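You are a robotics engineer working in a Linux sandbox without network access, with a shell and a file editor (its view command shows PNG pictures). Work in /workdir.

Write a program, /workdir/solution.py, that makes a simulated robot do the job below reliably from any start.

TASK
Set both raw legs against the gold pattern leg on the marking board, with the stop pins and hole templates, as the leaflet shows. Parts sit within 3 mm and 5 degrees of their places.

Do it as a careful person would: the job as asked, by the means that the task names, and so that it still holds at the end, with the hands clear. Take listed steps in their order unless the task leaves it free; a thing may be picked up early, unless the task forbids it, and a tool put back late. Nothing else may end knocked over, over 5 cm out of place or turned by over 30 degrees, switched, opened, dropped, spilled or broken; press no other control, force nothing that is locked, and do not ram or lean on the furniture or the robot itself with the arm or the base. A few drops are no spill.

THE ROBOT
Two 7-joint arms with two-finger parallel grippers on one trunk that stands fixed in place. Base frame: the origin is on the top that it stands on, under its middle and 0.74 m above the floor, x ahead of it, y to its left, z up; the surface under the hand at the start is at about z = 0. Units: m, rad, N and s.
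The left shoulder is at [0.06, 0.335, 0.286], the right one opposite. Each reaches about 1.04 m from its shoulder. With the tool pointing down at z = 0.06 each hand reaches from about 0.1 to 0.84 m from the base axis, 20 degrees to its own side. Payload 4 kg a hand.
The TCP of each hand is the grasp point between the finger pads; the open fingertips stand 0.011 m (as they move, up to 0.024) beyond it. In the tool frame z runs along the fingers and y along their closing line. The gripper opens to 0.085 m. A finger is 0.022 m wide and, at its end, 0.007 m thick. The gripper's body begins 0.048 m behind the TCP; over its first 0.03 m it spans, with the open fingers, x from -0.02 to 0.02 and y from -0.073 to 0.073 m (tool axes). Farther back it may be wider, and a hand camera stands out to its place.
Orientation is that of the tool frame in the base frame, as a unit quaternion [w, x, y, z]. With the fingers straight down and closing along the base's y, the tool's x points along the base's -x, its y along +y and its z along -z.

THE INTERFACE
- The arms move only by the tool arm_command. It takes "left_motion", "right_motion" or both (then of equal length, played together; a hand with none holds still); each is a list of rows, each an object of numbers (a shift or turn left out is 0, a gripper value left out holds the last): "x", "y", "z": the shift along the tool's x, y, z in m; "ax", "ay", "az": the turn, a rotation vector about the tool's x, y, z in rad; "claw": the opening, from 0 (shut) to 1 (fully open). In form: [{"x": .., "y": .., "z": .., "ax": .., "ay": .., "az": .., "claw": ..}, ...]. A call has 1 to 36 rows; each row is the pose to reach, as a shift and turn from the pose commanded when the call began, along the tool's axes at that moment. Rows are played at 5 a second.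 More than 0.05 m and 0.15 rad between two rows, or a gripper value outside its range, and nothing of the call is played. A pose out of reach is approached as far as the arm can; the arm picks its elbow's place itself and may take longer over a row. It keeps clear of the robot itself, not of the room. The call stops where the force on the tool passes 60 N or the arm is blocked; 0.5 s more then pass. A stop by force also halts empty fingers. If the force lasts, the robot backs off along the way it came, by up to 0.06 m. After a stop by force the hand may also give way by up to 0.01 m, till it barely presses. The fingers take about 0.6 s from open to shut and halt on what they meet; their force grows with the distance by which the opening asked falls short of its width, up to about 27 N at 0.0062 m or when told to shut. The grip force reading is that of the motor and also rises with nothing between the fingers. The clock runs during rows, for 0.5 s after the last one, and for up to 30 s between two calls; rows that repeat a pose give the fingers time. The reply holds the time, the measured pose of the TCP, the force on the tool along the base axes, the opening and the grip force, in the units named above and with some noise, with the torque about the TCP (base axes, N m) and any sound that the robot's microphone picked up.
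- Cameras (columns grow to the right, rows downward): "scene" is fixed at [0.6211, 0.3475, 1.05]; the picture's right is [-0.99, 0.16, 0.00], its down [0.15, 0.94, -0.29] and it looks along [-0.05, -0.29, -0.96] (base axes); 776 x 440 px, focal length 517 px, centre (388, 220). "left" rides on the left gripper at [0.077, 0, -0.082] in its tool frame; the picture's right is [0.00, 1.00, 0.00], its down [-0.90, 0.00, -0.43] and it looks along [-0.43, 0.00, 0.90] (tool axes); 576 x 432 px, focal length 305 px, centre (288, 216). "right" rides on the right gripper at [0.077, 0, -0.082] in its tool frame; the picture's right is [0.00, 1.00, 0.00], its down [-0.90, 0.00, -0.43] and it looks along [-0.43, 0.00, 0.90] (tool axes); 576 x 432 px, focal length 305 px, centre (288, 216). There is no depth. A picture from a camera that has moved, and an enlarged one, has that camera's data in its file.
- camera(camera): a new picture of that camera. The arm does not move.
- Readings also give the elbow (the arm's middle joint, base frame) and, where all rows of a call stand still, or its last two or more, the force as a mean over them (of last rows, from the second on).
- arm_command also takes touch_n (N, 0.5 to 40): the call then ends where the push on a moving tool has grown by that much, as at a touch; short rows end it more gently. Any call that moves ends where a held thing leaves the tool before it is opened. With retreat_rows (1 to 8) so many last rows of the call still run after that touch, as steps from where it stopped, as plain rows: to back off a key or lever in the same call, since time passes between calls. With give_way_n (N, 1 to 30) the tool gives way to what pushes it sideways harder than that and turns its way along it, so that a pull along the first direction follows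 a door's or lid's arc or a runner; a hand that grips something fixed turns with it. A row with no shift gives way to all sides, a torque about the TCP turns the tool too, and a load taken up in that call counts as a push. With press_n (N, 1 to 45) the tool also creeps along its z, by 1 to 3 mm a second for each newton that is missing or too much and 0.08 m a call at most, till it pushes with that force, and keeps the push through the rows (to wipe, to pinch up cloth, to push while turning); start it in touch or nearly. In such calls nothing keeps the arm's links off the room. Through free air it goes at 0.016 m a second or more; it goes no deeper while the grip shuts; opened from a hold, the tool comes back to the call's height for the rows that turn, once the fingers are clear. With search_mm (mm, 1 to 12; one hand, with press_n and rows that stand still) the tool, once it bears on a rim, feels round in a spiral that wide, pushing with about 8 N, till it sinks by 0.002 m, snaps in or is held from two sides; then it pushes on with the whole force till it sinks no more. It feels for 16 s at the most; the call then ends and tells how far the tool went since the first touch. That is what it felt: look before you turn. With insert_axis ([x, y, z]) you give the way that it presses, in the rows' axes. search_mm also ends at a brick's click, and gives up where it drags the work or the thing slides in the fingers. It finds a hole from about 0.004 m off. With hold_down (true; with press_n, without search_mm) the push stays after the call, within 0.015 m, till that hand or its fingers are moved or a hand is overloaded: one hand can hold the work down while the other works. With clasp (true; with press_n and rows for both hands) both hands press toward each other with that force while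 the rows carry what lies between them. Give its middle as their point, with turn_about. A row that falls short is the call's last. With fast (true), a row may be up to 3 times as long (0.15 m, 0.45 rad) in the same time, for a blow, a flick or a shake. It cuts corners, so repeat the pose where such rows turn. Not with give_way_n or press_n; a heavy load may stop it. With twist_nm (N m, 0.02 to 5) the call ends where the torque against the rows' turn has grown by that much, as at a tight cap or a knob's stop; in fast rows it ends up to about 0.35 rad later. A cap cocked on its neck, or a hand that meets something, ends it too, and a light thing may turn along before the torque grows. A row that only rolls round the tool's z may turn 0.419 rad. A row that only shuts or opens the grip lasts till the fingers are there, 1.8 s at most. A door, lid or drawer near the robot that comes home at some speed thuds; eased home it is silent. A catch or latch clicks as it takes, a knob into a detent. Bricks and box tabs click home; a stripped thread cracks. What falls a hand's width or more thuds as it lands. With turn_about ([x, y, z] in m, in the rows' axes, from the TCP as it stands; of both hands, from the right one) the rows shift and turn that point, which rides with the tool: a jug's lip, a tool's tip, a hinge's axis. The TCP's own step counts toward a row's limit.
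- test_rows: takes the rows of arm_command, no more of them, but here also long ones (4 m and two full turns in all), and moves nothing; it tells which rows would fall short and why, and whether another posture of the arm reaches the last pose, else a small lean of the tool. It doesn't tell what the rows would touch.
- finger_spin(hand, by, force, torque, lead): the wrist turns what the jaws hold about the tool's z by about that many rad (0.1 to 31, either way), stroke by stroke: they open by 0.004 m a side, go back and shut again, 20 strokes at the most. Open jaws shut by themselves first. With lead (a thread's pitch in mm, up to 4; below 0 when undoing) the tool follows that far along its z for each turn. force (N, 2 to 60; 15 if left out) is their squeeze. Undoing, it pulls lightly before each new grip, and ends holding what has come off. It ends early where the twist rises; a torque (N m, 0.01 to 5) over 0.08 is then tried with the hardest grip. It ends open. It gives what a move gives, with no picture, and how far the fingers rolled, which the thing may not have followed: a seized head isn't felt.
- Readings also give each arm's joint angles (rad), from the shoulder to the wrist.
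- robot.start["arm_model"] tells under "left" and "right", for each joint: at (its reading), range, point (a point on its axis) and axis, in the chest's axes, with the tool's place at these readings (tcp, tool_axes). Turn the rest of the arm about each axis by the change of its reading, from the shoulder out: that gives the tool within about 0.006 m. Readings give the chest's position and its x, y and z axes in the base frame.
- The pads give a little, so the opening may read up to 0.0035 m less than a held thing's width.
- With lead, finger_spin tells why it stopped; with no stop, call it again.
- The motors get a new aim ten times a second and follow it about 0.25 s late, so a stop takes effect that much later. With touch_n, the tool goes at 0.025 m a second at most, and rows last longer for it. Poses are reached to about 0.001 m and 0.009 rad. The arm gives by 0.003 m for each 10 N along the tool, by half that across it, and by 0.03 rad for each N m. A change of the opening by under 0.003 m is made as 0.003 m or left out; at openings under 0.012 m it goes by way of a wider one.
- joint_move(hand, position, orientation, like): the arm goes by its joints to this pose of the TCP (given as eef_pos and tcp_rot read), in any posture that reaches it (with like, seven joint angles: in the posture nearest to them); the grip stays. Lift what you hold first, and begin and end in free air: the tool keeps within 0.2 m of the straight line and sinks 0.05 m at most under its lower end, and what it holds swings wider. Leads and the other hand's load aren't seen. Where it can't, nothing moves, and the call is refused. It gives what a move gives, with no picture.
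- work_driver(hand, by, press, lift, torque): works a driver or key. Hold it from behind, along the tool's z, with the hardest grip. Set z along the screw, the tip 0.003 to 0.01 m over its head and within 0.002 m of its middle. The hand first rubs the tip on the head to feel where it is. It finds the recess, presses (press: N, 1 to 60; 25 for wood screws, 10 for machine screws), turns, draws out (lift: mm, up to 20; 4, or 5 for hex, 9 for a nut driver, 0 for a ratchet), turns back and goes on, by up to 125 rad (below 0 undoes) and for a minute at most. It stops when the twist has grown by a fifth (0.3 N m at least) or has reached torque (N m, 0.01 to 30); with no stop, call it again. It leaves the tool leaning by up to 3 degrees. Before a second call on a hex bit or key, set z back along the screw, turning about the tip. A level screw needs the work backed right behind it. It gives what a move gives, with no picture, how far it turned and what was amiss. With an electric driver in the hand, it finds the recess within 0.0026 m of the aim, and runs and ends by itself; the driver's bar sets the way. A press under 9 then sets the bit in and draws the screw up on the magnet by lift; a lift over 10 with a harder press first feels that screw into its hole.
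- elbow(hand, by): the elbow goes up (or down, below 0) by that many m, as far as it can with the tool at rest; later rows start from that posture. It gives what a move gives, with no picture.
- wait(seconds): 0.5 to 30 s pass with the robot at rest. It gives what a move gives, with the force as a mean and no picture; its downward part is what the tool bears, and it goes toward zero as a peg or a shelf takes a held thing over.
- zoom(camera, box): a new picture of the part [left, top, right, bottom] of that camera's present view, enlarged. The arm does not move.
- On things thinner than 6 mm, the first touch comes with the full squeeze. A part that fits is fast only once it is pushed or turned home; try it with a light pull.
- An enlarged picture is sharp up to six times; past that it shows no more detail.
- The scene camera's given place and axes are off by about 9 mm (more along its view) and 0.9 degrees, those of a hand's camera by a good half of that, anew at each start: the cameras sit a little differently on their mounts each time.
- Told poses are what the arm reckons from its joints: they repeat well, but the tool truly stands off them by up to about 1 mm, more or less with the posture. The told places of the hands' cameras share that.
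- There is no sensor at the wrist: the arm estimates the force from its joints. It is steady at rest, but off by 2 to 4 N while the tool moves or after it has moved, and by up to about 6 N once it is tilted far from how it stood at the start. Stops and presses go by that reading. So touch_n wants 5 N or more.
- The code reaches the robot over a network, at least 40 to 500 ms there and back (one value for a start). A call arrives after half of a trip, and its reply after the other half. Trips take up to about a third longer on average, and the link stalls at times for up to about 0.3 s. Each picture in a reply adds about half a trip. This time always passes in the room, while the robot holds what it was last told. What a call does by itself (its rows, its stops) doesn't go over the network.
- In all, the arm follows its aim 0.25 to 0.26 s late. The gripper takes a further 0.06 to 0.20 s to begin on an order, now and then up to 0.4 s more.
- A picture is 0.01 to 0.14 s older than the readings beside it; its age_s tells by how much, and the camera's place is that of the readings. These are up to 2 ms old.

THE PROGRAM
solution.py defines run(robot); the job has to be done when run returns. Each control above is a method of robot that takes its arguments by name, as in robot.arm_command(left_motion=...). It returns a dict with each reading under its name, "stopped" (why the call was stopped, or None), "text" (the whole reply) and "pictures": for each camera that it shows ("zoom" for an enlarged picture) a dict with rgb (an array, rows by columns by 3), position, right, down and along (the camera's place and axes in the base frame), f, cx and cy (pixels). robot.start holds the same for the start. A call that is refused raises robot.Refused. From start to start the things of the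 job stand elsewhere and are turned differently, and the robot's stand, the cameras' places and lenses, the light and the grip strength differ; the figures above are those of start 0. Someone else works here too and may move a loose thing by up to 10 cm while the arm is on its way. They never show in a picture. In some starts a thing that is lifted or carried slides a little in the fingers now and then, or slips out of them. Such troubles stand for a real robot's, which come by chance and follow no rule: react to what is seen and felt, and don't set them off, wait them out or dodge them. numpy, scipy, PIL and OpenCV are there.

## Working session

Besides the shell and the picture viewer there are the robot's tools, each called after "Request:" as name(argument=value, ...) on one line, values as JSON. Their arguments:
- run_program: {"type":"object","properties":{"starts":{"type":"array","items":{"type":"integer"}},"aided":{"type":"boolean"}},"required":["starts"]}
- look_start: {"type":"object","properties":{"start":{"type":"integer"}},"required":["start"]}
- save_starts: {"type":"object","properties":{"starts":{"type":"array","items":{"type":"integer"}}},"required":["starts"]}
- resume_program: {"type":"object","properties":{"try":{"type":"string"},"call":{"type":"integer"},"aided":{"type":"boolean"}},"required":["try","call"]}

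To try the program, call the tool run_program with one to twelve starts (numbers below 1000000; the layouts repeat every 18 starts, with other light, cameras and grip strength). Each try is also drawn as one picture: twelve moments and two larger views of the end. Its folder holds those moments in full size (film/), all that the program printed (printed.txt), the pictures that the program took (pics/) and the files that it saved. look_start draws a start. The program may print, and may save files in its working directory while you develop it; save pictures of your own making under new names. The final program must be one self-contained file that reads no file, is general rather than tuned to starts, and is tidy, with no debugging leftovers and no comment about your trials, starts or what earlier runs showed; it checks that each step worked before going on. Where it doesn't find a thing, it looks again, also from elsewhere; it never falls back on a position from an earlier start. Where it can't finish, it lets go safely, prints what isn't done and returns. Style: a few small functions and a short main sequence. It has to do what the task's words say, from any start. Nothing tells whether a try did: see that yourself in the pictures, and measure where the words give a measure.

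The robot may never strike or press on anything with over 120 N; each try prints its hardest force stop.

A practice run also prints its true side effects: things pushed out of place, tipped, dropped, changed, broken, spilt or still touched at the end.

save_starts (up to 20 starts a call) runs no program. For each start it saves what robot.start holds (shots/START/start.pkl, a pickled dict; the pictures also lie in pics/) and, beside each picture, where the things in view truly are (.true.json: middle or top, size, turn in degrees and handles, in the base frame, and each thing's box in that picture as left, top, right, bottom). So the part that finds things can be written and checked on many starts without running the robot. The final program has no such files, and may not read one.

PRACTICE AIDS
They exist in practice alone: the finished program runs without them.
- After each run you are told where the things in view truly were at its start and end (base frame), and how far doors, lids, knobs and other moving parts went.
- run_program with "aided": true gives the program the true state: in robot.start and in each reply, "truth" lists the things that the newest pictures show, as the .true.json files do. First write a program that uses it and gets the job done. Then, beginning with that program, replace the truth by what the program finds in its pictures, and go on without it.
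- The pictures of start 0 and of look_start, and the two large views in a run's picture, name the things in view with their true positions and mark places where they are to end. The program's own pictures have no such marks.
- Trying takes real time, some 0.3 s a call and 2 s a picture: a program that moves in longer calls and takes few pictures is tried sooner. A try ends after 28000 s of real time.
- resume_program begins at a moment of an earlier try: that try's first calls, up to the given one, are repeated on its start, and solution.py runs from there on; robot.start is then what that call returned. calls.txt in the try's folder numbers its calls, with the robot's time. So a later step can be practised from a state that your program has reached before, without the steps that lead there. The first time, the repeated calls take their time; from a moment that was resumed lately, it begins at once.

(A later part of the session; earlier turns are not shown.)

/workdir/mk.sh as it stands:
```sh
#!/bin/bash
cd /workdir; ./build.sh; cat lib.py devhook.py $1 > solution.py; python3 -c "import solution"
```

```bash
cd /workdir && cat src/50_arm.py src/60_bench.py src/70_job.py
```

```text
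# ---------------------------------------------------------------- one arm

class Arm:
    def __init__(self, robot, side):
        self.robot, self.side = robot, side
        points = np.array(robot.start["arm_model"][side]["point"]) + robot.start["chest position"]
        self.shoulder = np.r_[points[0, :2], points[1, 2]]
        self.mount, self.wood = np.eye(4), wood_tone(robot.start["pictures"][side]["rgb"])
        self.load = None            # what the fingers hold, with its pose in the tool frame
        self.board_views, self.parked = [], False
        self.read(robot.start)

    def read(self, reply):
        turn = Rotation.from_quat(np.roll(reply[f"{self.side}_tcp_rot"], -1)).as_rotvec()
        self.tool = pose(reply[f"{self.side}_eef_pos"], turn)
        self.gap, self.elbow = reply[f"{self.side}_finger_gap"], np.array(reply[f"{self.side}_elbow"])
        self.upper_twist = reply[f"{self.side}_joint angles"][2]

    def call(self, control, **arguments):
        """Use a control of the robot; tell whether it ran to its end."""
        try:
            reply = control(**arguments)
        except self.robot.Refused:
            return False
        self.read(reply)
        return not reply["stopped"]

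    def play(self, rows, **options):
        self.parked, gap = False, self.gap
        arrived = self.call(self.robot.arm_command, **{f"{self.side}_motion": rows}, **options)
        if self.load and self.gap < max(gap, 0.008) - 4 * MM:
            name, self.load = self.load.kind.name, None
            raise Trouble(f"the {name} slipped out of the fingers")
        return arrived

    def follow(self, way, **options):
        """Go through the poses and come to rest, with the elbow kept up; tell whether nothing stopped the hand."""
        for part in np.array_split(way, len(way) // 14 + 1):
            steps = inv(self.tool) @ np.vstack([part, part[[-1, -1]]])
            rows = [dict(zip(("x", "y", "z", "ax", "ay", "az"), map(float, np.r_[step[:3, 3], turn_of(step)])))
                    for step in steps]
            if not self.play(rows, **options):
                return False
            if not options and norm(self.elbow - posture(self.shoulder, self.tool[None])[1]) > 0.07:
                self.call(self.robot.elbow, hand=self.side, by=0.3)
        return True

    def slide(self, goal, step=0.01, **options):
        return self.follow(between(self.tool, goal, step, 0.05), **options)

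    def set_gap(self, gap):
        self.play([{"claw": float(np.clip(gap / 0.085, 0, 1))}] * 3)

    def straighten(self, tool):
        """Bring the arm, in free air, to that pose in the posture that the plans count on."""
        signs = (-1, 1, 1, 1, 1, 1, 1) if self.side == "left" else (1, 1, -1, 1, -1, 1, -1)
        like = posture(self.shoulder, tool[None])[0][0] * signs
        turn = np.roll(Rotation.from_matrix(tool[:3, :3]).as_quat(), 1)
        self.call(self.robot.joint_move, hand=self.side, position=tool[:3, 3].tolist(), orientation=turn.tolist(),
                  like=like.tolist())

    def body(self):
        """The arm where it is now, as something for the other arm to keep clear of."""
        wrist = apply(self.tool, (0, 0, -WRIST_TO_TCP))[0]
        cube = box(*[(-0.05, 0.05)] * 3)
        links = [np.vstack([a + cube, b + cube]) for a, b in [(self.shoulder, self.elbow), (self.elbow, wrist)]]
        hand = apply(self.tool, box((-0.05, 0.1), (-0.075, 0.075), (-0.36, 0.025)))
        return Thing(Kind("arm", Shape([piece / MM for piece in links + [hand]], bit=1000)), np.eye(4))

    def view_of(self, picture):
        return View(picture, self.mount, self.wood, Thing(hand_in_view(round(self.gap, 3)), self.tool))

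    def picture(self):
        return self.view_of(self.robot.camera(camera=self.side)["pictures"][self.side])

    def close_up(self, view, points, spare):
        """An enlarged picture of those points of the view, with so much to spare around them."""
        pixels, spare = view.pixels(points).clip(0, view.size), spare * view.scale(points.mean(0))
        low, high = pixels.min(0) - spare, pixels.max(0) + spare
        half = view.size / 2 * np.clip(((high - low) / view.size).max(), 1 / 6, 1)
        middle = ((low + high) / 2).clip(half, view.size - half)
        frame = np.r_[middle - half, middle + half].round().astype(int).tolist()
        return self.view_of(self.robot.zoom(camera=self.side, box=frame)["pictures"]["zoom"])

    def pictures(self, *things):
        """The whole view, and a close one of the lower parts of the things."""
        view = self.picture()
        return [view, self.close_up(view, lower_parts(*things), 0.012)]


# ---------------------------------------------------------------- finding things

SURE = 0.45
LOOKOUTS = [(0.2, 0), (0, -0.3), (0, 0.3), (-0.15, -0.2), (0.05, -0.45), (-0.1, 0.2), (0.1, 0.4), (-0.1, 0)]


class Bench:
    """The two arms and what is known of the things around them."""

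    def __init__(self, robot):
        self.arms = [Arm(robot, "left"), Arm(robot, "right")]
        self.wanted = {LEAFLET: 1, GOLD: 1, RAW: 2, BLOCK: 1, TEMPLATE: 2, PIN: 2}
        self.things = [Thing(STAND, np.eye(4))]
        self.board = None
        self.seated = {}            # the part of each step that is done
        self.thorough = False       # whether things may lie askew or on each other

    def besides(self, thing):
        return [other for other in self.things if other is not thing]

    def loose(self):
        return [thing for thing in self.things if thing.kind in self.wanted and thing not in self.seated.values()]

    def missing(self, kind):
        return self.wanted[kind] > sum(thing.kind is kind for thing in self.things)

    def other(self, arm):
        return self.arms[arm is self.arms[0]]

    def travel(self, arm, *goals):
        """Move the hand, with what it holds, clear of everything to the first goal that it can get to."""
        things = self.things + [self.other(arm).body()]
        free = np.array(goals)[np.isfinite(effort(arm.shoulder, np.array(goals), arm.gap, things, arm.load))]
        for goal in free[:8]:
            way, _ = find_way(arm.shoulder, arm.tool, goal, arm.gap, things, arm.load)
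            if way is not None:
                break
        else:
            raise Trouble("there is no free way")
        if not arm.follow(way) or difference(arm.tool, goal)[0] > 0.01:
            raise Trouble("the arm did not get there")
        if not arm.load and goal[2, 3] > 0.31 and abs(arm.upper_twist) > 0.6:
            arm.straighten(goal)

    def park(self, arm):
        """Fold the arm up, as far to its own side as there is room."""
        if not arm.parked:
            self.travel(arm, *[pose(arm.shoulder) @ spin(z=heading) @ pose((0.25, 0, 0.15)) @ spin(x=180)
                               for heading in np.sign(arm.shoulder[1]) * np.arange(90, -31, -15)])
            arm.parked = True

    def look_at(self, point, arms=None, side=None, height=0.43):
        """Bring a camera to that height over the point, if wished from that side; return its arm."""
        turns = np.array([spin(180, tilt, yaw) for tilt, yaw in product(range(-30, 61, 15), range(0, 360, 20))])
        cameras = turns @ CAMERA
        sights = cameras[:, :3, 2]
        lengths = height / -np.minimum(sights[:, 2], -0.1)
        tools = shifted(turns, point - lengths[:, None] * sights - cameras[:, :3, 3])
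        wish = unit(np.r_[(0, 0) if side is None else -0.6 * np.array([np.cos(side), np.sin(side)]), -1])
        costs = {arm: effort(arm.shoulder, tools, 0.085, self.things) + 3 * norm(sights - wish, axis=1)
                 + norm(tools[:, :3, 3] - arm.shoulder, axis=1) + 0.15 * norm(turn_of(inv(arm.tool) @ tools), axis=1)
                 + 0.3 * arm.parked for arm in arms or self.arms}
        arm = min(costs, key=lambda arm: costs[arm].min())
        if self.board:
            self.park(self.other(arm))
        self.travel(arm, *tools[np.argsort(costs[arm])[:40:2]])
        return arm

    def has_room(self, thing):
        others = [other for other in self.things if (thing.kind, other.kind) != (PIN, BLOCK) and other.kind is not WALL]
        return all(norm(thing.middle - other.middle) > 0.012
                   and other.kind.shape.distance(apply(inv(other.pose), thing.skin)).min() > -4 * MM for other in others)

    def settled(self, view, thing):
        """The thing, fitted with any tilt and moved along the line of sight till it lies on something."""
        for first in (6 * MM, 3 * MM, 2 * MM):
            shifts = np.arange(-0.05, 0.02, MM)[:, None] * unit(thing.middle - view.eye)
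            touching = clearance((thing.skin + shifts[:, None]) @ np.eye(3, 4), self.things) < 0
            thing = refine([view], thing.moved(pose(shifts[touching.argmax()])), self.things, FALLEN, first)
        return thing

    def identify(self, arm, view, kind, spot, rests):
        """The thing of that kind near the spot, or None."""
        reach = 0.012 + kind.shape.radius / 3
        close = arm.close_up(view, spot[None], kind.shape.radius + reach)
        floor = self.floor_under(spot[None])[0] * (rests is kind.rests)
        candidates, step = search(close, kind, raised(rests, floor), spot, reach, self.things)
        fitted = [refine([close], thing, self.things, RESTING if self.board else UNSURE, step) for thing in candidates]
        marks = {thing: quality(close, thing, self.things, 0.5) for thing in fitted if self.has_room(thing)}
        if self.thorough:
            fallen = [self.settled(close, thing) for thing in fitted]
            marks.update({thing: quality(close, thing, self.things, 0.5) - 0.1 for thing in fallen if self.has_room(thing)})
        return max((thing for thing in marks if marks[thing] > SURE), default=None,
                   key=lambda thing: marks[thing] + 0.15 * right_way_round(close, thing))

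    def locate(self, views, thing):
        """Measure anew where a loose thing is; tell whether it shows there."""
        at_rest = any(np.allclose(thing.pose[2], rest[2], atol=5e-4) for rest in thing.kind.rests)
        found = refine(views, thing, self.things, RESTING if at_rest else ASKEW, 3 * MM)
        seen = max(quality(view, found, self.besides(thing)) for view in views) > SURE
        if seen:
            thing.pose = found.pose
        return seen

    def place_of(self, step):
        return Thing(step.kind, self.board.pose @ step.place)

    def drift(self, views, part, without=None):
        """How the board with its seated parts shows moved in these pictures, near the part."""
        group = [self.board] + [thing for thing in self.seated.values() if thing is not without]
        return offset(views, group, self.besides(without) + [part], BOLTED, 3 * MM, pose(part.middle))

    def sight_seat(self, arm, view, step):
        """The part that a close look shows at or near the step's place, or None, and whether it sits well."""
        part, known = self.place_of(step), self.seated.get(step)
        views = [view, arm.close_up(view, lower_parts(part), 0.012)]
        drift = self.drift(views, part, known)
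        found = refine(views, part.moved(drift), self.besides(known), ASKEW, 3 * MM)
        if max(quality(view, found, self.besides(known)) for view in views) < SURE:
            return None, False
        found = found.moved(inv(drift))
        near = norm((found.middle - part.middle) * (1, 1, 0.35)) < 2.5 * MM
        return found, near and difference(found.pose, part.pose)[1] < np.radians(4)

    def seat(self, step):
        self.seated[step] = self.place_of(step)
        self.things.append(self.seated[step])

    def floor_under(self, points):
        """The height of the board under the points that are over it, and zero for the others."""
        if not self.board:
            return np.zeros(len(points))
        return 0.016 * (abs(apply(inv(self.board.pose), points)[:, :2]).max(1) < 0.12)

    def could_be_at(self, kind, spot):
        x, y, _ = apply(inv(self.board.pose), spot)[0]
        free = self.thorough or clearance(np.r_[spot[:2], 0.012, 0][None], self.things) > 6 * MM
        return free and (0.15 < x < 0.45 if kind is LEAFLET else -0.4 < x < 0.33) and abs(y) < 0.62

    def detect(self, arm, centre):
        """Bring what is known of the things around the centre up to date with the arm's camera."""
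        view = arm.picture()
        for thing in self.loose():
            if (view.shows(thing.skin, self.besides(thing)).mean() > 0.8 and not self.locate([view], thing)
                    and not self.locate([arm.close_up(view, thing.skin, 0.012)], thing)):
                self.things.remove(thing)
        for step in STEPS:
            if step not in self.seated and self.missing(step.kind) and quality(view, self.place_of(step), self.things) > 0.2:
                part, sits = self.sight_seat(arm, view, step)
                if sits:
                    self.seat(step)
                elif part and self.has_room(part):
                    self.things.append(part)
        for kind in filter(self.missing, self.wanted):
            places = [(spot, kind.rests) for spot in spots(view, kind, centre, self.things, self.floor_under)
                      if self.could_be_at(kind, spot)]
            if kind is PIN:
                places = [(hole, [pose((0, 0, 0.008))]) for block in self.things if block.kind is BLOCK
                          for hole in apply(block.pose, [(-0.025, 0, 0.03), (0.025, 0, 0.03)])] + places
            for spot, rests in places[:8]:
                if self.missing(kind) and view.shows(spot[None], self.things)[0]:
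                    self.things += filter(None, [self.identify(arm, view, kind, spot, rests)])

    def survey(self, first):
        """Look at the first point, and then over the bench from ever other sides till every thing is found."""
        centres = [first * (1, 1, 0)] * (3 if self.thorough else 1)
        for turn, centre in enumerate([*centres, *apply(self.board.pose, np.array(2 * LOOKOUTS) @ np.eye(2, 3))]):
            self.thorough |= turn > len(LOOKOUTS)
            with suppress(Trouble):
                side = 2.4 * turn if turn > (0 if self.thorough else 3) else None
                self.detect(self.look_at(centre, side=side), centre)
            if not any(map(self.missing, self.wanted)):
                break
        self.wanted.update({kind: 0 for kind in (LEAFLET, BLOCK) if self.missing(kind)})
        self.thorough = True

    def inspect(self):
        """Look at the seated parts, from all sides if need be, and forget those that never show in their seats."""
        doubtful = list(self.seated)
        for side in (None, *RANDOM.uniform(0, 7) + np.pi * np.array([0, 1, 0.5, 1.5])):
            if doubtful:
                with suppress(Trouble):
                    arm = self.look_at(self.board.middle, side=side)
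                    view = arm.picture()
                    doubtful = [step for step in doubtful if not self.sight_seat(arm, view, step)[1]]
        for step in doubtful:
            self.things.remove(self.seated.pop(step))

    def find_board(self):
        for arm in self.arms:
            arm.slide(raised(arm.tool, max(0.37 - arm.tool[2, 3], 0)), 0.025)
            arm.straighten(pose(arm.tool[:3, 3]) @ spin(x=180))
        arm = self.arms[0]
        for x, y in [(0.38, 0.0), (0.45, 0.1), (0.3, 0.2), (0.35, -0.1)]:
            view = self.look_at(np.array([x, y, 0]), [arm], side=np.pi / 2).picture()
            for spot in spots(view, BOARD, np.array([0.4, 0, 0]), self.things, self.floor_under)[:2]:
                self.board = self.identify(arm, view, BOARD, spot, BOARD.rests)
                if self.board:
                    self.board.pose = pose(self.board.pose[:3, 3] * (1, 1, 0), turn_of(self.board.pose) * (0, 0, 1))
                    shoulders = apply(inv(self.board.pose), [arm.shoulder for arm in self.arms])
                    wall = self.board.pose @ pose((max(0.42, shoulders[:, 0].max() + 0.13), 0, 0))
                    self.things += [self.board, Thing(WALL, wall)]
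                    return
        raise Trouble("the marking board is not to be seen")

    def calibrate(self, arm, height):
        """Learn from more pictures of the board, taken from two sides, how the camera sits on the hand."""
        views, first = arm.board_views, self.board.pose
        toward = np.arctan2(*(arm.shoulder - self.board.middle)[1::-1])
        for side in (-1.4, 1.4):
            self.look_at(self.board.middle, [arm], toward + side, height)
            views.append(arm.close_up(arm.picture(), self.board.skin, 0.02))

        def scene(x):
            for view in views:
                view.pose = view.told @ arm.mount @ pose(x[:3], x[3:6])
            return [(view, Thing(BOARD, first @ pose((x[6], x[7], 0), (0, 0, x[8])))) for view in views]

        x = fit(scene, [0.004, 0.004, 0.007, 0.01, 0.01, 0.01, 0.01, 0.01, 0.02], self.things, 8 * MM)
        self.board.pose = scene(x)[0][1].pose
        arm.mount = arm.mount @ pose(x[:3], x[3:6])


# ---------------------------------------------------------------- the job

HOVER = 22 * MM


def over(bench, step, goal, height, aside):
    """A pose above the goal; above a step's place it is over the seat's rim and so many biases aside."""
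    if not step:
        return raised(goal, height)
    return shifted(raised(goal, step.kind.sink + height), bench.board.pose[:3, :3] @ step.bias * aside * MM)


def choose(bench, step):
    """The easiest move of a loose part to the step's place, or else to a spot where it can be taken anew."""
    goal, parts = bench.place_of(step).pose, [thing for thing in bench.loose() if thing.kind is step.kind]
    for aim, count in [(step, 0), (None, 60), (None, 200)]:
        spots, best, least = free_spots(step.kind, bench.things, bench.board, count), None, np.inf
        options = [move for part in parts for move in islice(moves(bench.arms, part, goal, bench.besides(part), spots), 8)]
        for move in sorted(options, key=lambda move: move.cost):
            start, end = np.array([raised(move.thing.pose, LIFT), over(bench, aim, move.goal, HOVER, 12)]) @ move.grip.pose
            _, cost = find_way(move.arm.shoulder, start, end, move.grip.width, bench.besides(move.thing),
                               Thing(step.kind, inv(move.grip.pose)), 15 * (least - move.cost))
            if move.cost + cost / 15 < least:
                best, least = replace(move, step=aim), move.cost + cost / 15
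        if best:
            return best
    bench.things = [thing for thing in bench.things if thing not in parts]
    raise Trouble(f"no {step.kind.name} can be brought to its place")


def take(bench, move):
    """Come up to the thing in stages, looking at it before each, then grip and lift it."""
    arm, thing, grip = move.arm, move.thing, move.grip
    bench.park(bench.other(arm))
    arm.set_gap(grip.width + FINGER_ROOM)
    bench.travel(arm, thing.pose @ grip.pose @ BACK_OFF)
    bench.things.remove(thing)
    for ahead in (pose((0, 0, -0.035)), np.eye(4)):
        if not bench.locate(arm.pictures(thing), thing):
            raise Trouble(f"the {thing.kind.name} is not where it was")
        aim = thing.pose @ grip.pose @ ahead
        if not arm.slide(aim, 0.005, touch_n=10) and difference(arm.tool, aim)[0] > 3 * MM:
            raise Trouble("the fingers met something on their way")
    arm.set_gap(0)
    if abs(arm.gap - grip.width) > 4.5 * MM:
        raise Trouble(f"the fingers missed the {thing.kind.name}")
    arm.load = thing.moved(inv(arm.tool))
    if not arm.slide(raised(arm.tool, LIFT), 0.006):
        raise Trouble(f"the {thing.kind.name} did not come up")


def sight_in(bench, move):
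    """Measure how the load sits in the fingers; return its goal as the same pictures show it."""
    arm, held = move.arm, move.arm.load.moved(move.arm.tool)
    views = arm.pictures(held, Thing(held.kind, move.goal))
    held = held.moved(offset(views, [held], bench.things, HELD, 4 * MM, arm.tool))
    if quality(views[1], held, bench.things) < SURE:
        raise Trouble(f"the {held.kind.name} does not sit in the fingers as it should")
    arm.load = held.moved(inv(arm.tool))
    return bench.drift(views, held) @ move.goal if move.step else move.goal


def put(bench, move):
    """Carry the load to its goal and lower it by sight and touch till it is down."""
    arm, step = move.arm, move.step

    def lower(goal, height, aside, pace):
        arm.slide(over(bench, step, goal, height, aside) @ inv(arm.load.pose), pace, touch_n=15)

    bench.travel(arm, over(bench, step, move.goal, HOVER, 12) @ inv(arm.load.pose))
    for _ in range(4):
        lower(sight_in(bench, move), 8 * MM, 6, 0.005)
        goal = sight_in(bench, move)
        lower(goal, 3.5 * MM, 6, 0.003)
        lower(goal, 3.5 * MM, 1, 0.003)
        lower(goal, -4 * MM - (step.kind.sink if step else 0), 1, 0.002)
        if (arm.tool @ arm.load.pose)[2, 3] < goal[2, 3] + 3 * MM:
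            return
        lower(goal, 12 * MM, 1, 0.005)
    raise Trouble(f"the {move.thing.kind.name} does not go down")


def put_back(bench, move):
    """Set down what the hand still holds, where it came from if there is a way."""
    arm = move.arm
    with suppress(Trouble):
        if arm.load:
            bench.travel(arm, raised(move.thing.pose, LIFT) @ inv(arm.load.pose))
    with suppress(Trouble):
        if arm.load:
            arm.slide(raised(arm.tool, -arm.tool[2, 3]), 0.003, touch_n=10)


def let_go(move):
    move.arm.load = None
    move.arm.set_gap(move.grip.width + FINGER_ROOM)
    move.arm.slide(move.arm.tool @ BACK_OFF, 0.008)


def carry_out(bench, move):
    """Take the part, put it down and see what came of it."""
    arm = move.arm
    try:
        take(bench, move)
        put(bench, move)
    except Trouble as trouble:
        print(f"Trying again: {trouble}")
        put_back(bench, move)
        let_go(move)
        spot = arm.tool[:3, 3]
        bench.inspect()
        bench.survey(spot)
        return
    let_go(move)
    if not move.step:
        bench.things.append(Thing(move.thing.kind, move.goal))
        return
    bench.seat(move.step)
    if not bench.sight_seat(arm, arm.picture(), move.step)[1]:
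        bench.inspect()


def work_on(bench, step):
    """Look where the parts are now, and move one toward the step's place."""
    nearest = min((thing.middle for thing in bench.loose() if thing.kind is step.kind), default=bench.board.middle,
                  key=lambda middle: norm(middle - bench.board.middle))
    bench.survey((2 * nearest + bench.board.middle) / 3)
    if step not in bench.seated:
        carry_out(bench, choose(bench, step))


def do_steps(bench):
    """Work through the steps in order, till a look from above shows all parts in their seats."""
    turns = dict.fromkeys(STEPS, 8)
    while step := next((step for step in STEPS if step not in bench.seated), None):
        if not turns[step]:
            raise Trouble(f"the {step.name} could not be seated")
        turns[step] -= 1
        try:
            work_on(bench, step)
            if len(bench.seated) == len(STEPS):
                bench.inspect()
        except Trouble as trouble:
            print(f"Trying again: {trouble}")


def run(robot):
    bench = Bench(robot)
    try:
        bench.find_board()
        for arm in bench.arms:
            bench.calibrate(arm, 0.43)
        bench.survey(apply(bench.board.pose, (0.25, 0, 0))[0])
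        for arm in bench.arms:
            with suppress(Trouble):
                bench.calibrate(arm, 0.16)
        do_steps(bench)
    except Trouble as trouble:
        print(f"Stopped: {trouble}. Not done:", ", ".join(step.name for step in STEPS if step not in bench.seated))
    for arm in bench.arms:
        with suppress(Trouble):
            bench.park(arm)
```

```bash
cd /workdir && cat devhook.py drop.py none.py lg.sh; cat lay.py | head -40
```

```text
# ==== DEV
import pickle as _pk, time as _time, traceback as _tb
np.set_printoptions(precision=3,suppress=True,linewidth=200)
_log=open("log.txt","w") if __name__!="solution" else None
_print=print
def print(*a):
    _print(*a,file=_log,flush=True)
    if len(a)==1 and ': ' in a[0] or str(a[0]).startswith('Stopped'): _print(*a)
_n=[0]; _G=[0]; _B=[]; _calls=[0]
_hv=hand_in_view
def hand_in_view(g): _G[0]=g; return _hv(g)
_vi=View.__init__
def _init(self,picture,mount,wood,hand):
    _vi(self,picture,mount,wood,hand); _n[0]+=1; self.n=_n[0]; self.rgb=picture['rgb']; _calls[0]+=1
    cv2.imwrite('p%03d.jpg'%self.n,picture['rgb'][:,:,::-1],[1,95])
    b=_B[0]
    _pk.dump(dict(pic={k:v for k,v in picture.items() if k!='rgb'},mount=mount,wood=wood,tool=hand.pose,gap=_G[0],truth=_T[0],things=[(t.kind.name,t.pose) for t in b.things],
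      load=[(a.load.kind.name,a.tool@a.load.pose) for a in b.arms if a.load]),open('p%03d.pk'%self.n,'wb'))
View.__init__=_init
_bi=Bench.__init__
_T=[None]
class _Rob:
    def __init__(s,r): s.r=r
    def __getattr__(s,n):
        f=getattr(s.r,n)
        if n not in ('camera','zoom'): return f
        def g(**k):
            r=f(**k); _T[0]=r.get('truth') or _T[0]; return r
        return g
def _binit(self,robot): _bi(self,_Rob(robot)); _B.append(self)
def _tru(th):
    T=_T[0]; T=T.get('things',[]) if isinstance(T,dict) else T
    c=[t for t in T or [] if t['name']==th.kind.name and 'centre' in t]
    if not c: return ''
    t=min(c,key=lambda t:norm(t['centre']-th.middle)); e=(th.middle-t['centre'])*1000
    return '[%s err %s y%.0f t%.0f]'%('TRUE' if norm(e)<9 else 'FALSE',e.round(0),t.get('yaw',0),t.get('tilt',0))
Bench.__init__=_binit
def _desc(th):
    p=th.pose; return '%s %s yaw %.1f tilt %.1f'%(th.kind.name,(th.middle*1000).round(1),np.degrees(np.arctan2(p[1,0],p[0,0])),np.degrees(np.arccos(min(1,p[2,2]))))
def _d(a,b,m):
    return '%s mm %s deg'%(((apply(b,m)-apply(a,m))[0]*1000).round(1),np.degrees(turn_of(b@inv(a))).round(1))
_q=quality; _Q=[]; _FITS=[]
def quality(view,thing,things,*a):
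    q=_q(view,thing,things,*a); _Q.append((q,view.n,thing)); _FITS.append((view.n,thing.kind.name,thing.pose.copy(),q)); return q
def _qs(): return ' '.join('p%d:%.2f'%(n,q) for q,n,_ in _Q)
def _wrap(owner,name,after,before=None):
    f=getattr(owner,name) if owner else globals()[name]
    def g(*a,**k):
        _Q.clear(); t=_time.process_time(); s=before(*a) if before else None
        try: r=f(*a,**k)
        except Trouble as e: print('  !!',name,e,_qs()); raise
        after(r,s,_time.process_time()-t,*a,**k); return r
    if owner: setattr(owner,name,g)
    else: globals()[name]=g
def _ident(r,s,t,self,arm,view,kind,spot,rests):
    b=max(_Q,key=lambda e:e[0]) if _Q else None
    print('    identify',kind.name,(spot*1000).round(),'p%d/%d'%(view.n,_n[0]),'OK '+_desc(r)+_tru(r) if r else 'no',np.round(sorted([e[0] for e in _Q])[::-1][:4],2))
_wrap(Bench,'identify',_ident)
_wrap(Bench,'locate',lambda r,s,t,self,views,th: print('    locate','ok' if r else 'LOST',_desc(th),_d(s,th.pose,th.kind.shape.middle),_qs(),_tru(th)),lambda self,v,th:th.pose.copy())
_wrap(Bench,'travel',lambda r,s,t,self,arm,*g: print('  travel',arm.side,(arm.tool[:3,3]*1000).round(),'tilt %.0f'%np.degrees(np.arccos(min(1,-arm.tool[2,2]))),'elbow %.0f'%(1000*norm(arm.elbow-posture(arm.shoulder,arm.tool[None])[1][0])),'j',np.round(arm.last[arm.side+'_joint angles'],1),'t',arm.last['time'],'call',_calls[0],'cpu %.1f'%t))
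_wrap(Bench,'calibrate',lambda r,s,t,self,arm,h: print("calib",arm.side,(arm.mount[:3,3]*1000).round(1),(turn_of(arm.mount)*1000).round(1),_desc(self.board),'wood',arm.wood.round(2)))
_rd=Arm.read
def _read(self,reply): self.last=reply; return _rd(self,reply)
Arm.read=_read
def _call(self,control,**a):
    try: reply=control(**a)
    except self.robot.Refused as e: print('    REFUSED',e); return False
    was=self.tool; _calls[0]+=1; self.read(reply); s=self.side
    if s+'_motion' in a:
        r=a[s+'_motion'][-1]; aim=was@pose([r.get(k,0) for k in 'xyz'],[r.get(k,0) for k in ('ax','ay','az')]); d=difference(aim,self.tool)
        if not reply['stopped'] and (d[0]>0.006 or d[1]>0.04): print('      SHORT #%d'%_calls[0],np.round(d,3),'j',reply[s+'_joint angles'],'model',posture(self.shoulder,aim[None])[0][0].round(2),reply['text'][:200].replace('\n',' '))
    if reply['stopped'] or 'touch_n' in a or 'press_n' in a or 'claw' in a.get(s+'_motion',[{}])[0]:
        print('      #%d'%_calls[0],(self.tool[:3,3]*1000).round(1),'F',reply[s+'_force'],'gap %.1f'%(self.gap*1000),'STOP '+reply['stopped'] if reply['stopped'] else '')
    for l in reply['text'].split('\n'):
        if 'sound' in l.lower() or 'heard' in l.lower(): print('      SOUND',l)
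    return not reply['stopped']
Arm.call=_call
def _ch(r,s,t,bench,step):
    m,direct=r,r.step; tl=lambda T:round(np.degrees(np.arccos(min(1,-T[2,2]))))
    print('CHOOSE',step.name,'direct' if direct else 'detour to %s'%_desc(Thing(step.kind,m.goal)),m.arm.side,_desc(m.thing),'cost %.1f tilt %d/%d w%d'%(m.cost,tl(m.thing.pose@m.grip.pose),tl(m.goal@m.grip.pose),m.grip.width*1000),'cpu %.1f'%t)
_wrap(None,'choose',_ch)
_wrap(None,'take',lambda *a:None); _wrap(None,'put',lambda *a:None)
def _si(r,s,t,bench,move):
    arm,goal=move.arm,move.goal
    now=arm.tool@arm.load.pose
    print('    sight load',_d(arm.tool@s,now,np.zeros(3)),'board',_d(goal,r,np.zeros(3)),'to go',_d(now,r,np.zeros(3)),_qs(),_tru(Thing(arm.load.kind,now)))
_wrap(None,'sight_in',_si,lambda bench,m:m.arm.load.pose.copy())
_rf=refine; _R=[0]
def refine(views,thing,*a):
    r=_rf(views,thing,*a); _R[0]=_d(thing.pose,r.pose,thing.kind.shape.middle); return r
_wrap(Bench,'sight_seat',lambda r,s,t,bench,arm,view,step:print('SEAT',step.name,'YES' if r[1] else 'NO',_R[0],_qs()))
_run=run
def run(robot):
    try: _run(robot)
    except Exception as e: print(_tb.format_exc()); _print('EXC',repr(e))
    print('END cpu',_time.process_time(),'board',_B[0].board and _desc(_B[0].board))
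    _pk.dump(_FITS,open('fits.pk','wb'))

# ==== fault injection (practice only)
_DR=np.random.default_rng(int(_time.time())); _dropped=set(); _cur=[None]
_co=carry_out
def carry_out(bench,move): _cur[0]=next(s for s in STEPS if s not in bench.seated); _co(bench,move)
_tv=Bench.travel; _inj=[False]
def _travel(self,arm,*g):
    _inj[0]=bool(arm.load) and _cur[0] not in _dropped and _DR.random()<_P.get(arm.load.kind.name,0)
    try: return _tv(self,arm,*g)
    finally: _inj[0]=False
Bench.travel=_travel
_fo=Arm.follow
def _follow(self,way,**o):
    if not _inj[0]: return _fo(self,way,**o)
    _inj[0]=False; _dropped.add(_cur[0]); k=int(len(way)*_DR.random()**0.6)
    if k>6: _fo(self,way[:k-5])
    part=way[max(k-5,0):k+2]; steps=inv(self.tool)@part
    rows=[dict(zip(("x","y","z","ax","ay","az"),map(float,np.r_[s[:3,3],turn_of(s)]))) for s in steps]
    for r in rows[-3:]: r['claw']=(self.gap+0.006)/0.085
    print('INJECT drop',self.load.kind.name,(self.load.moved(part[-1]).middle*1000).round(),k,len(way))
    self.play(rows); self.play([{'claw':0.0}]*3); return False
Arm.follow=_follow
_P={'gold pattern leg':0.7,'raw leg':0.7,'stop pin':0.9,'hole template':0.8}

#!/bin/bash
# compact log: lg.sh run [from-pattern]
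grep -v "identify.* no \|  travel \|locate ok\|^calib" $(ls -d runs/$1* | head -1)/log.txt | sed 's/stopped in row/row/; s/; the commanded pose is now the measured one//' | cut -c1-${W:-190}
import json,glob,pickle,numpy as np
def things(s):
    out=[]
    for k in [d for d in glob.glob('shots/*') if int(d.split('/')[1])%18==s]:
        for f in glob.glob(k+'/pics/*.true.json'):
            for t in json.load(open(f))['things']:
                if not any(o['name']==t['name'] and np.linalg.norm(np.subtract(o['centre'],t['centre']))<0.012 for o in out): out.append(t)
    return sorted(out,key=lambda t:t['name'])
if __name__=='__main__':
    for s in range(18):
        print(s,' | '.join('%s %d,%d,%d y%d%s'%(t['name'].split()[-1][:4] if 'leg' not in t['name'] else t['name'][:3],*(np.array(t['centre'])*1000).round(),t['yaw'],' t%d'%t['tilt'] if t['tilt'] else '') for t in things(s)))
    st=pickle.load(open('shots/0/start.pkl','rb')); print(st['arm_model'])
    for s in range(18):
        st=pickle.load(open(f'shots/{s}/start.pkl','rb')); print(s,st['left_eef_pos'],st['left_joint angles'],st['right_eef_pos'],st['right_joint angles'])
```

```bash
cd /workdir && sed -i 's/turns = dict.fromkeys(STEPS, 8)/turns = dict.fromkeys(STEPS, 12)/' src/70_job.py && ./mk.sh none.py
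```

```text
(no output)
```

Request:
run_program(starts=[0,6,9,12], aided=true)

```text
start 0: the program ran to its end; ended at 524 s after 223 calls; force stops 0; side effects: none; picture: runs/019_start0/film.png
truly, at the start (base frame, m): gold pattern leg middle [0.347, -0.12, 0.089], turned 76.0 degrees; raw leg middle [0.805, -0.06, 0.089], turned 178.0 degrees; stop pin middle [0.444, 0.151, 0.028], turned -88.0 degrees; hole template middle [0.368, 0.289, 0.011], turned 71.0 degrees; raw leg middle [0.965, -0.093, 0.089], turned -127.0 degrees; stop pin middle [0.332, 0.189, 0.028], turned 48.0 degrees; hole template middle [0.204, 0.074, 0.011], turned -106.0 degrees; leaflet middle [0.589, -0.311, 0.133], turned 178.0 degrees; pin block middle [0.32, 0.07, 0.011], turned 180.0 degrees
truly, at the end (base frame, m): gold pattern leg middle [0.347, -0.12, 0.089], turned 76.0 degrees; raw leg middle [0.805, -0.06, 0.089], turned 178.0 degrees; stop pin middle [0.444, 0.151, 0.028], turned -88.0 degrees; hole template middle [0.368, 0.289, 0.011], turned 71.0 degrees; raw leg middle [0.965, -0.093, 0.089], turned -127.0 degrees; stop pin middle [0.332, 0.189, 0.028], turned 48.0 degrees; hole template middle [0.204, 0.074, 0.011], turned -106.0 degrees; leaflet middle [0.589, -0.311, 0.133], turned 178.0 degrees
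Trying again: the arm did not get there
Trying again: the arm did not get there
Trying again: the arm did not get there
Trying again: the arm did not get there
Trying again: the arm did not get there
Trying again: the arm did not get there
Trying again: the arm did not get there
Trying again: the arm did not get there
Trying again: the arm did not get there
Trying again: the arm did not get there
Trying again: the arm did not get there
Trying again: the arm did not get there
Stopped: the gold pattern leg could not be seated. Not done: gold pattern leg, left raw leg, far raw leg, left stop pin, far stop pin, near hole template, right hole template

start 6: the program ran to its end; ended at 1251 s after 667 calls; force stops 0; side effects: none; picture: runs/019_start6/film.png
truly, at the start (base frame, m): gold pattern leg middle [0.432, -0.35, 0.089], turned -18.0 degrees; raw leg middle [0.177, 0.06, 0.089], turned 14.0 degrees; stop pin middle [0.245, -0.439, 0.028], turned 159.0 degrees; hole template middle [0.191, -0.445, 0.011], turned 170.0 degrees; raw leg middle [0.391, 0.143, 0.089], turned 38.0 degrees; stop pin middle [0.324, -0.441, 0.036], turned -97.0 degrees; hole template middle [0.374, -0.56, 0.011], turned 110.0 degrees; leaflet middle [0.608, -0.146, 0.133], turned -90.0 degrees; pin block middle [0.327, -0.416, 0.011], turned -97.0 degrees
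truly, at the end (base frame, m): gold pattern leg middle [0.25, -0.19, 0.105], turned 180.0 degrees; raw leg middle [0.249, -0.093, 0.105], turned 90.0 degrees; stop pin middle [0.307, -0.065, 0.03], turned 116.0 degrees; hole template middle [0.213, -0.142, 0.033], turned 180.0 degrees; raw leg middle [0.347, -0.19, 0.105], turned -90.0 degrees; stop pin middle [0.375, -0.133, 0.03], turned -121.0 degrees; hole template middle [0.298, -0.227, 0.033], turned 90.0 degrees
Trying again: the gold pattern leg slipped out of the fingers
Trying again: the gold pattern leg is not where it was
Trying again: the raw leg slipped out of the fingers
Trying again: the fingers met something on their way
Trying again: the hole template does not sit in the fingers as it should
Trying again: the hole template does not go down

start 9: the program ran to its end; ended at 1241 s after 633 calls; force stops 0; side effects: none; picture: runs/019_start9/film.png
truly, at the start (base frame, m): gold pattern leg middle [0.445, -0.246, 0.089], turned 171.0 degrees; raw leg middle [0.303, 0.221, 0.089], turned -94.0 degrees; stop pin middle [0.166, -0.187, 0.028], turned -57.0 degrees; hole template middle [0.286, -0.358, 0.011], turned -62.0 degrees; raw leg middle [0.498, 0.332, 0.089], turned -64.0 degrees; stop pin middle [0.278, -0.314, 0.008], turned -11.0 degrees; hole template middle [0.486, -0.363, 0.011], turned 28.0 degrees; leaflet middle [0.652, 0.006, 0.133], turned -86.0 degrees; pin block middle [0.308, -0.227, 0.011], turned -98.0 degrees
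truly, at the end (base frame, m): gold pattern leg middle [0.3, -0.04, 0.105], turned -180.0 degrees; raw leg middle [0.299, 0.057, 0.105], turned 90.0 degrees; stop pin middle [0.357, 0.085, 0.03], turned -50.0 degrees; hole template middle [0.348, -0.076, 0.033], turned 90.0 degrees; raw leg middle [0.396, -0.04, 0.105], turned -90.0 degrees; stop pin middle [0.425, 0.017, 0.03], turned 45.0 degrees; hole template middle [0.263, 0.008, 0.033], turned -180.0 degrees
Trying again: the raw leg slipped out of the fingers
Trying again: the stop pin does not go down
Trying again: the stop pin does not go down
Trying again: the stop pin slipped out of the fingers
Trying again: the stop pin slipped out of the fingers

start 12: the program ran to its end; ended at 883 s after 457 calls; force stops 0; side effects: none; picture: runs/019_start12/film.png
truly, at the start (base frame, m): gold pattern leg middle [0.418, -0.201, 0.089], turned -141.0 degrees; raw leg middle [0.481, 0.199, 0.089], turned -111.0 degrees; stop pin middle [0.188, -0.077, 0.028], turned 83.0 degrees; hole template middle [0.131, -0.29, 0.011], turned 10.0 degrees; raw leg middle [0.306, 0.43, 0.089], turned 14.0 degrees; stop pin middle [0.122, -0.169, 0.028], turned -2.0 degrees; hole template middle [0.361, -0.357, 0.011], turned 124.0 degrees; leaflet middle [0.659, 0.03, 0.133], turned -90.0 degrees; pin block middle [0.28, -0.23, 0.011], turned -90.0 degrees
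truly, at the end (base frame, m): gold pattern leg middle [0.3, -0.04, 0.105], turned -180.0 degrees; raw leg middle [0.489, 0.352, 0.048], turned -161.0 degrees; stop pin middle [0.188, -0.077, 0.028], turned 83.0 degrees; hole template middle [0.131, -0.29, 0.011], turned 10.0 degrees; raw leg middle [0.306, 0.43, 0.089], turned 14.0 degrees; stop pin middle [0.122, -0.169, 0.028], turned -2.0 degrees; hole template middle [0.361, -0.357, 0.011], turned 124.0 degrees
Trying again: the raw leg slipped out of the fingers
Trying again: the fingers missed the raw leg
Trying again: the fingers missed the raw leg
Trying again: the fingers missed the raw leg
Trying again: the fingers missed the raw leg
Trying again: the fingers missed the raw leg
Trying again: the fingers missed the raw leg
Trying again: the fingers missed the raw leg
Trying again: the fingers missed the raw leg
Trying again: the fingers missed the raw leg
Trying again: the fingers missed the raw leg
Trying again: the fingers missed the raw leg
Stopped: the left raw leg could not be seated. Not done: left raw leg, far raw leg, left stop pin, far stop pin, near hole template, right hole template
```

```bash
cd /workdir; grep -n "SHORT\|REFUSED" runs/019_start*/log.txt | cut -c1-420 | head -30; echo; head -60 runs/019_start0/log.txt | cut -c1-260
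```

```text
  travel left [402. 126. 348.] tilt 0 elbow 6 j [ 0.7  0.2  0.2  1.5 -0.   1.4 -1.9] t 31.0 call 7 cpu 0.0
    identify marking board [571.   2.  13.] p1/2 OK marking board [559.9   1.8  19.5] yaw -90.7 tilt 0.3 [0.73 0.49 0.49 0.49]
  travel right [ 310. -330.  437.] tilt 0 elbow 14 j [ 0.2 -0.2  0.1  1.6  0.   1.7 -0. ] t 36.6 call 10 cpu 0.0
  travel left [582. 128. 360.] tilt 0 elbow 17 j [ 0.5  0.6  0.2  0.8 -0.1  1.7 -1.7] t 39.9 call 11 cpu 0.0
  travel left [461. -80. 361.] tilt 0 elbow 6 j [ 0.8  0.7  0.   0.7 -0.   1.8  1.7] t 54.6 call 17 cpu 0.1
calib left [-3.6 -0.4  6.1] [ 2.6 -4.1  2.3] marking board [555.5   3.8  13. ] yaw -90.8 tilt 0.0 wood [4.51 0.2  0.25]
  travel left [ 60. 580. 435.] tilt 0 elbow 5 j [-1.6 -0.1 -0.   1.6  0.   1.7  0. ] t 80.3 call 26 cpu 0.2
  travel right [458.  86. 361.] tilt 0 elbow 38 j [ 0.7  0.7 -0.4  0.7  0.2  1.8  1.5] t 91.1 call 29 cpu 0.1
  travel right [ 578. -122.  361.] tilt 0 elbow 40 j [ 0.6  0.6  0.4  0.8 -0.3  1.7 -1.6] t 103.2 call 34 cpu 0.1
calib right [ 0.7 -4.   0.6] [6.  5.4 5.3] marking board [556.3   4.7  13. ] yaw -90.1 tilt 0.0 wood [4.45 0.21 0.26]
  travel right [ 526. -194.  321.] tilt 30 elbow 56 j [ 0.9  0.4  0.5  1.4  0.3  1.3 -1.6] t 107.1 call 37 cpu 0.0
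    identify leaflet [ 617. -340.   15.] p11/12 OK leaflet [ 590.5 -311.2  132.5] yaw -91.7 tilt 0.0[TRUE err [ 1. -0. -0.] y178 t0] [0.93 0.93 0.39 0.34]
    identify gold pattern leg [ 367. -118.   15.] p11/13 OK gold pattern leg [ 349.  -120.    88.9] yaw 75.9 tilt 0.0[TRUE err [ 2.  0. -0.] y76 t0] [0.84 0.84 0.84 0.35]
    identify raw leg [804. -62.  15.] p11/14 OK raw leg [805.4 -61.1  88.9] yaw 177.9 tilt 0.0[TRUE err [ 0. -1. -0.] y178 t0] [0.79 0.79 0.79 0.77]
    identify stop pin [ 829. -104.   15.] p11/15 no []
    identify stop pin [829. -41.  15.] p11/16 no [0.28 0.28 0.22 0.22]
    identify stop pin [ 895. -104.   15.] p11/17 no [0.31 0.27 0.22 0.2 ]
    identify stop pin [796. -41.  15.] p11/18 no [0.27 0.27 0.27 0.27]
    identify stop pin [829. -77.  15.] p11/19 no [0.2]
    identify stop pin [ 481. -122.   15.] p11/20 no []
    identify stop pin [ 631. -122.   15.] p11/21 no []
    identify stop pin [ 940. -137.   15.] p11/22 no [0.17 0.16 0.15 0.11]
  travel right [ 527. -144.  320.] tilt 30 elbow 57 j [ 1.   0.5  0.5  1.3  0.3  1.4 -1.6] t 124.5 call 50 cpu 0.0
    identify raw leg [804. -59.  15.] p23/24 no []
    identify raw leg [ 934. -105.   15.] p23/25 no [0. 0. 0. 0.]
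    identify stop pin [826. -99.  15.] p23/26 no []
    identify stop pin [ 958. -138.   15.] p23/27 no [0.26 0.22 0.2  0.2 ]
    identify stop pin [799. -39.  15.] p23/28 no [0.33 0.33 0.32 0.32]
    identify stop pin [829. -39.  15.] p23/29 no [0.31 0.31 0.3  0.3 ]
    identify stop pin [ 925. -117.   15.] p23/30 no [0.24 0.22 0.2  0.17]
    identify stop pin [ 895. -102.   15.] p23/31 no [0.2  0.2  0.13 0.13]
    identify stop pin [916. -69.  15.] p23/32 no [0.24 0.23 0.21 0.19]
    identify stop pin [760. -69.  15.] p23/33 no [0.15 0.15 0.15 0.15]
  travel right [200.  24. 320.] tilt 30 elbow 13 j [ 1.7  0.3  0.2  1.6  0.4  1.4 -2. ] t 145.4 call 63 cpu 0.0
    locate ok gold pattern leg [ 347.7 -119.3   88.9] yaw 76.1 tilt 0.0 [-1.3  0.6 -0. ] mm [ 0.  -0.   0.2] deg p34:0.90 [TRUE err [ 1.  1. -0.] y76 t0]
    identify pin block [624. 247.  11.] p34/35 no [0. 0. 0. 0.]
    identify pin block [326.  71.  11.] p34/36 OK pin block [321.4  69.3  11. ] yaw -0.1 tilt 0.0[TRUE err [ 1. -1. -0.] y180 t0] [0.83 0.83 0.83 0.83]
    identify hole template [367. 290.  11.] p34/37 OK hole template [369.9 287.4  11. ] yaw 70.5 tilt 0.0[TRUE err [ 2. -2. -0.] y71 t0] [0.83 0.83 0.68 0.68]
    identify hole template [214.  71.  11.] p34/38 OK hole template [206.4  74.   11. ] yaw -106.0 tilt 0.0[TRUE err [2. 0. 0.] y-106 t0] [0.92 0.92 0.92 0.7 ]
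    identify stop pin [296.  69.  30.] p34/39 no [0.08 0.08 0.07 0.07]
    identify stop pin [346.  69.  30.] p34/40 no [0. 0. 0. 0.]
    identify stop pin [448. 152.  15.] p34/41 OK stop pin [444.6 149.5  28. ] yaw 173.4 tilt 0.0[TRUE err [ 1. -1. -0.] y-88 t0] [0.74 0.74 0.73 0.73]
    identify stop pin [343. 203.  15.] p34/42 OK stop pin [333.5 188.2  28. ] yaw -163.0 tilt 0.0[TRUE err [ 1. -1. -0.] y48 t0] [0.77 0.77 0.77 0.77]
  travel right [800. -16. 321.] tilt 30 elbow 2 j [ 0.4  0.9  0.1  0.5 -0.1  1.2 -0. ] t 167.6 call 75 cpu 0.1
    locate ok raw leg [806.9 -59.3  88.9] yaw 178.0 tilt 0.0 [ 1.5  1.8 -0. ] mm [ 0.  -0.   0.1] deg p43:0.89 [TRUE err [ 2.  1. -0.] y178 t0]
    identify raw leg [806. -55.  15.] p43/44 no [0.43]
    identify raw leg [965. -83.  15.] p43/45 OK raw leg [966.3 -92.8  88.9] yaw -127.2 tilt 0.0[TRUE err [ 1.  0. -0.] y-127 t0] [0.78 0.78 0.37 0.33]
  travel right [ 310. -330.  436.] tilt 0 elbow 22 j [ 0.3 -0.2  0.2  1.6  0.   1.7 -0. ] t 183.9 call 81 cpu 0.1
  travel left [555.   4.  91.] tilt 0 elbow 33 j [ 0.5  0.9 -0.2  1.2  0.1  1.1 -1.7] t 204.9 call 87 cpu 0.3
  travel left [556.   5.  92.] tilt 0 elbow 20 j [ 0.5  0.9 -0.1  1.2  0.1  1.   1.8] t 220.5 call 94 cpu 0.1
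calib left [-6.3 -0.6  4. ] [ 2.1  1.9 -9.2] marking board [555.    4.1  13. ] yaw -90.1 tilt 0.0 wood [4.51 0.2  0.25]
  travel left [ 60. 580. 436.] tilt 0 elbow 3 j [-1.6 -0.1 -0.   1.6 -0.   1.7  0. ] t 245.2 call 103 cpu 0.3
  travel right [555.   4.  91.] tilt 0 elbow 51 j [ 0.5  0.9 -0.3  1.2  0.2  1.1  1.7] t 256.1 call 106 cpu 0.1
  travel right [555.   5.  91.] tilt 0 elbow 29 j [ 0.7  0.9  0.2  1.2 -0.2  1.1 -1.5] t 269.4 call 112 cpu 0.1
calib right [ 1.1 -4.4 -0.6] [5.3 4.3 6.6] marking board [556.2   4.7  13. ] yaw -90.1 tilt 0.0 wood [4.45 0.21 0.26]
  travel right [372. -40. 320.] tilt 30 elbow 39 j [ 1.4  0.3  0.4  1.6  0.4  1.4 -1.8] t 276.4 call 116 cpu 0.0
    locate ok gold pattern leg [ 348.5 -119.4   88.9] yaw 76.1 tilt 0.0 [ 0.8 -0.1 -0. ] mm [-0.  0. -0.] deg p54:0.93 [TRUE err [ 1.  1. -0.] y76 t0]
    locate ok pin block [322.4  69.5  11. ] yaw -0.0 tilt 0.0 [ 1.   0.2 -0. ] mm [0.  0.  0.1] deg p54:0.89 [TRUE err [ 2. -0. -0.] y180 t0]
CHOOSE gold pattern leg direct left gold pattern leg [ 348.5 -119.4   88.9] yaw 76.1 tilt 0.0 cost 3.7 tilt 0/0 w16 cpu 0.1
      #119 [ 341.  -310.5  402.2] F [0.0, 0.1, -0.1] gap 85.3 STOP stopped in row 10 (right hand): the arm was blocked (upper arm on something outside); the commanded pose is now the measured one
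```

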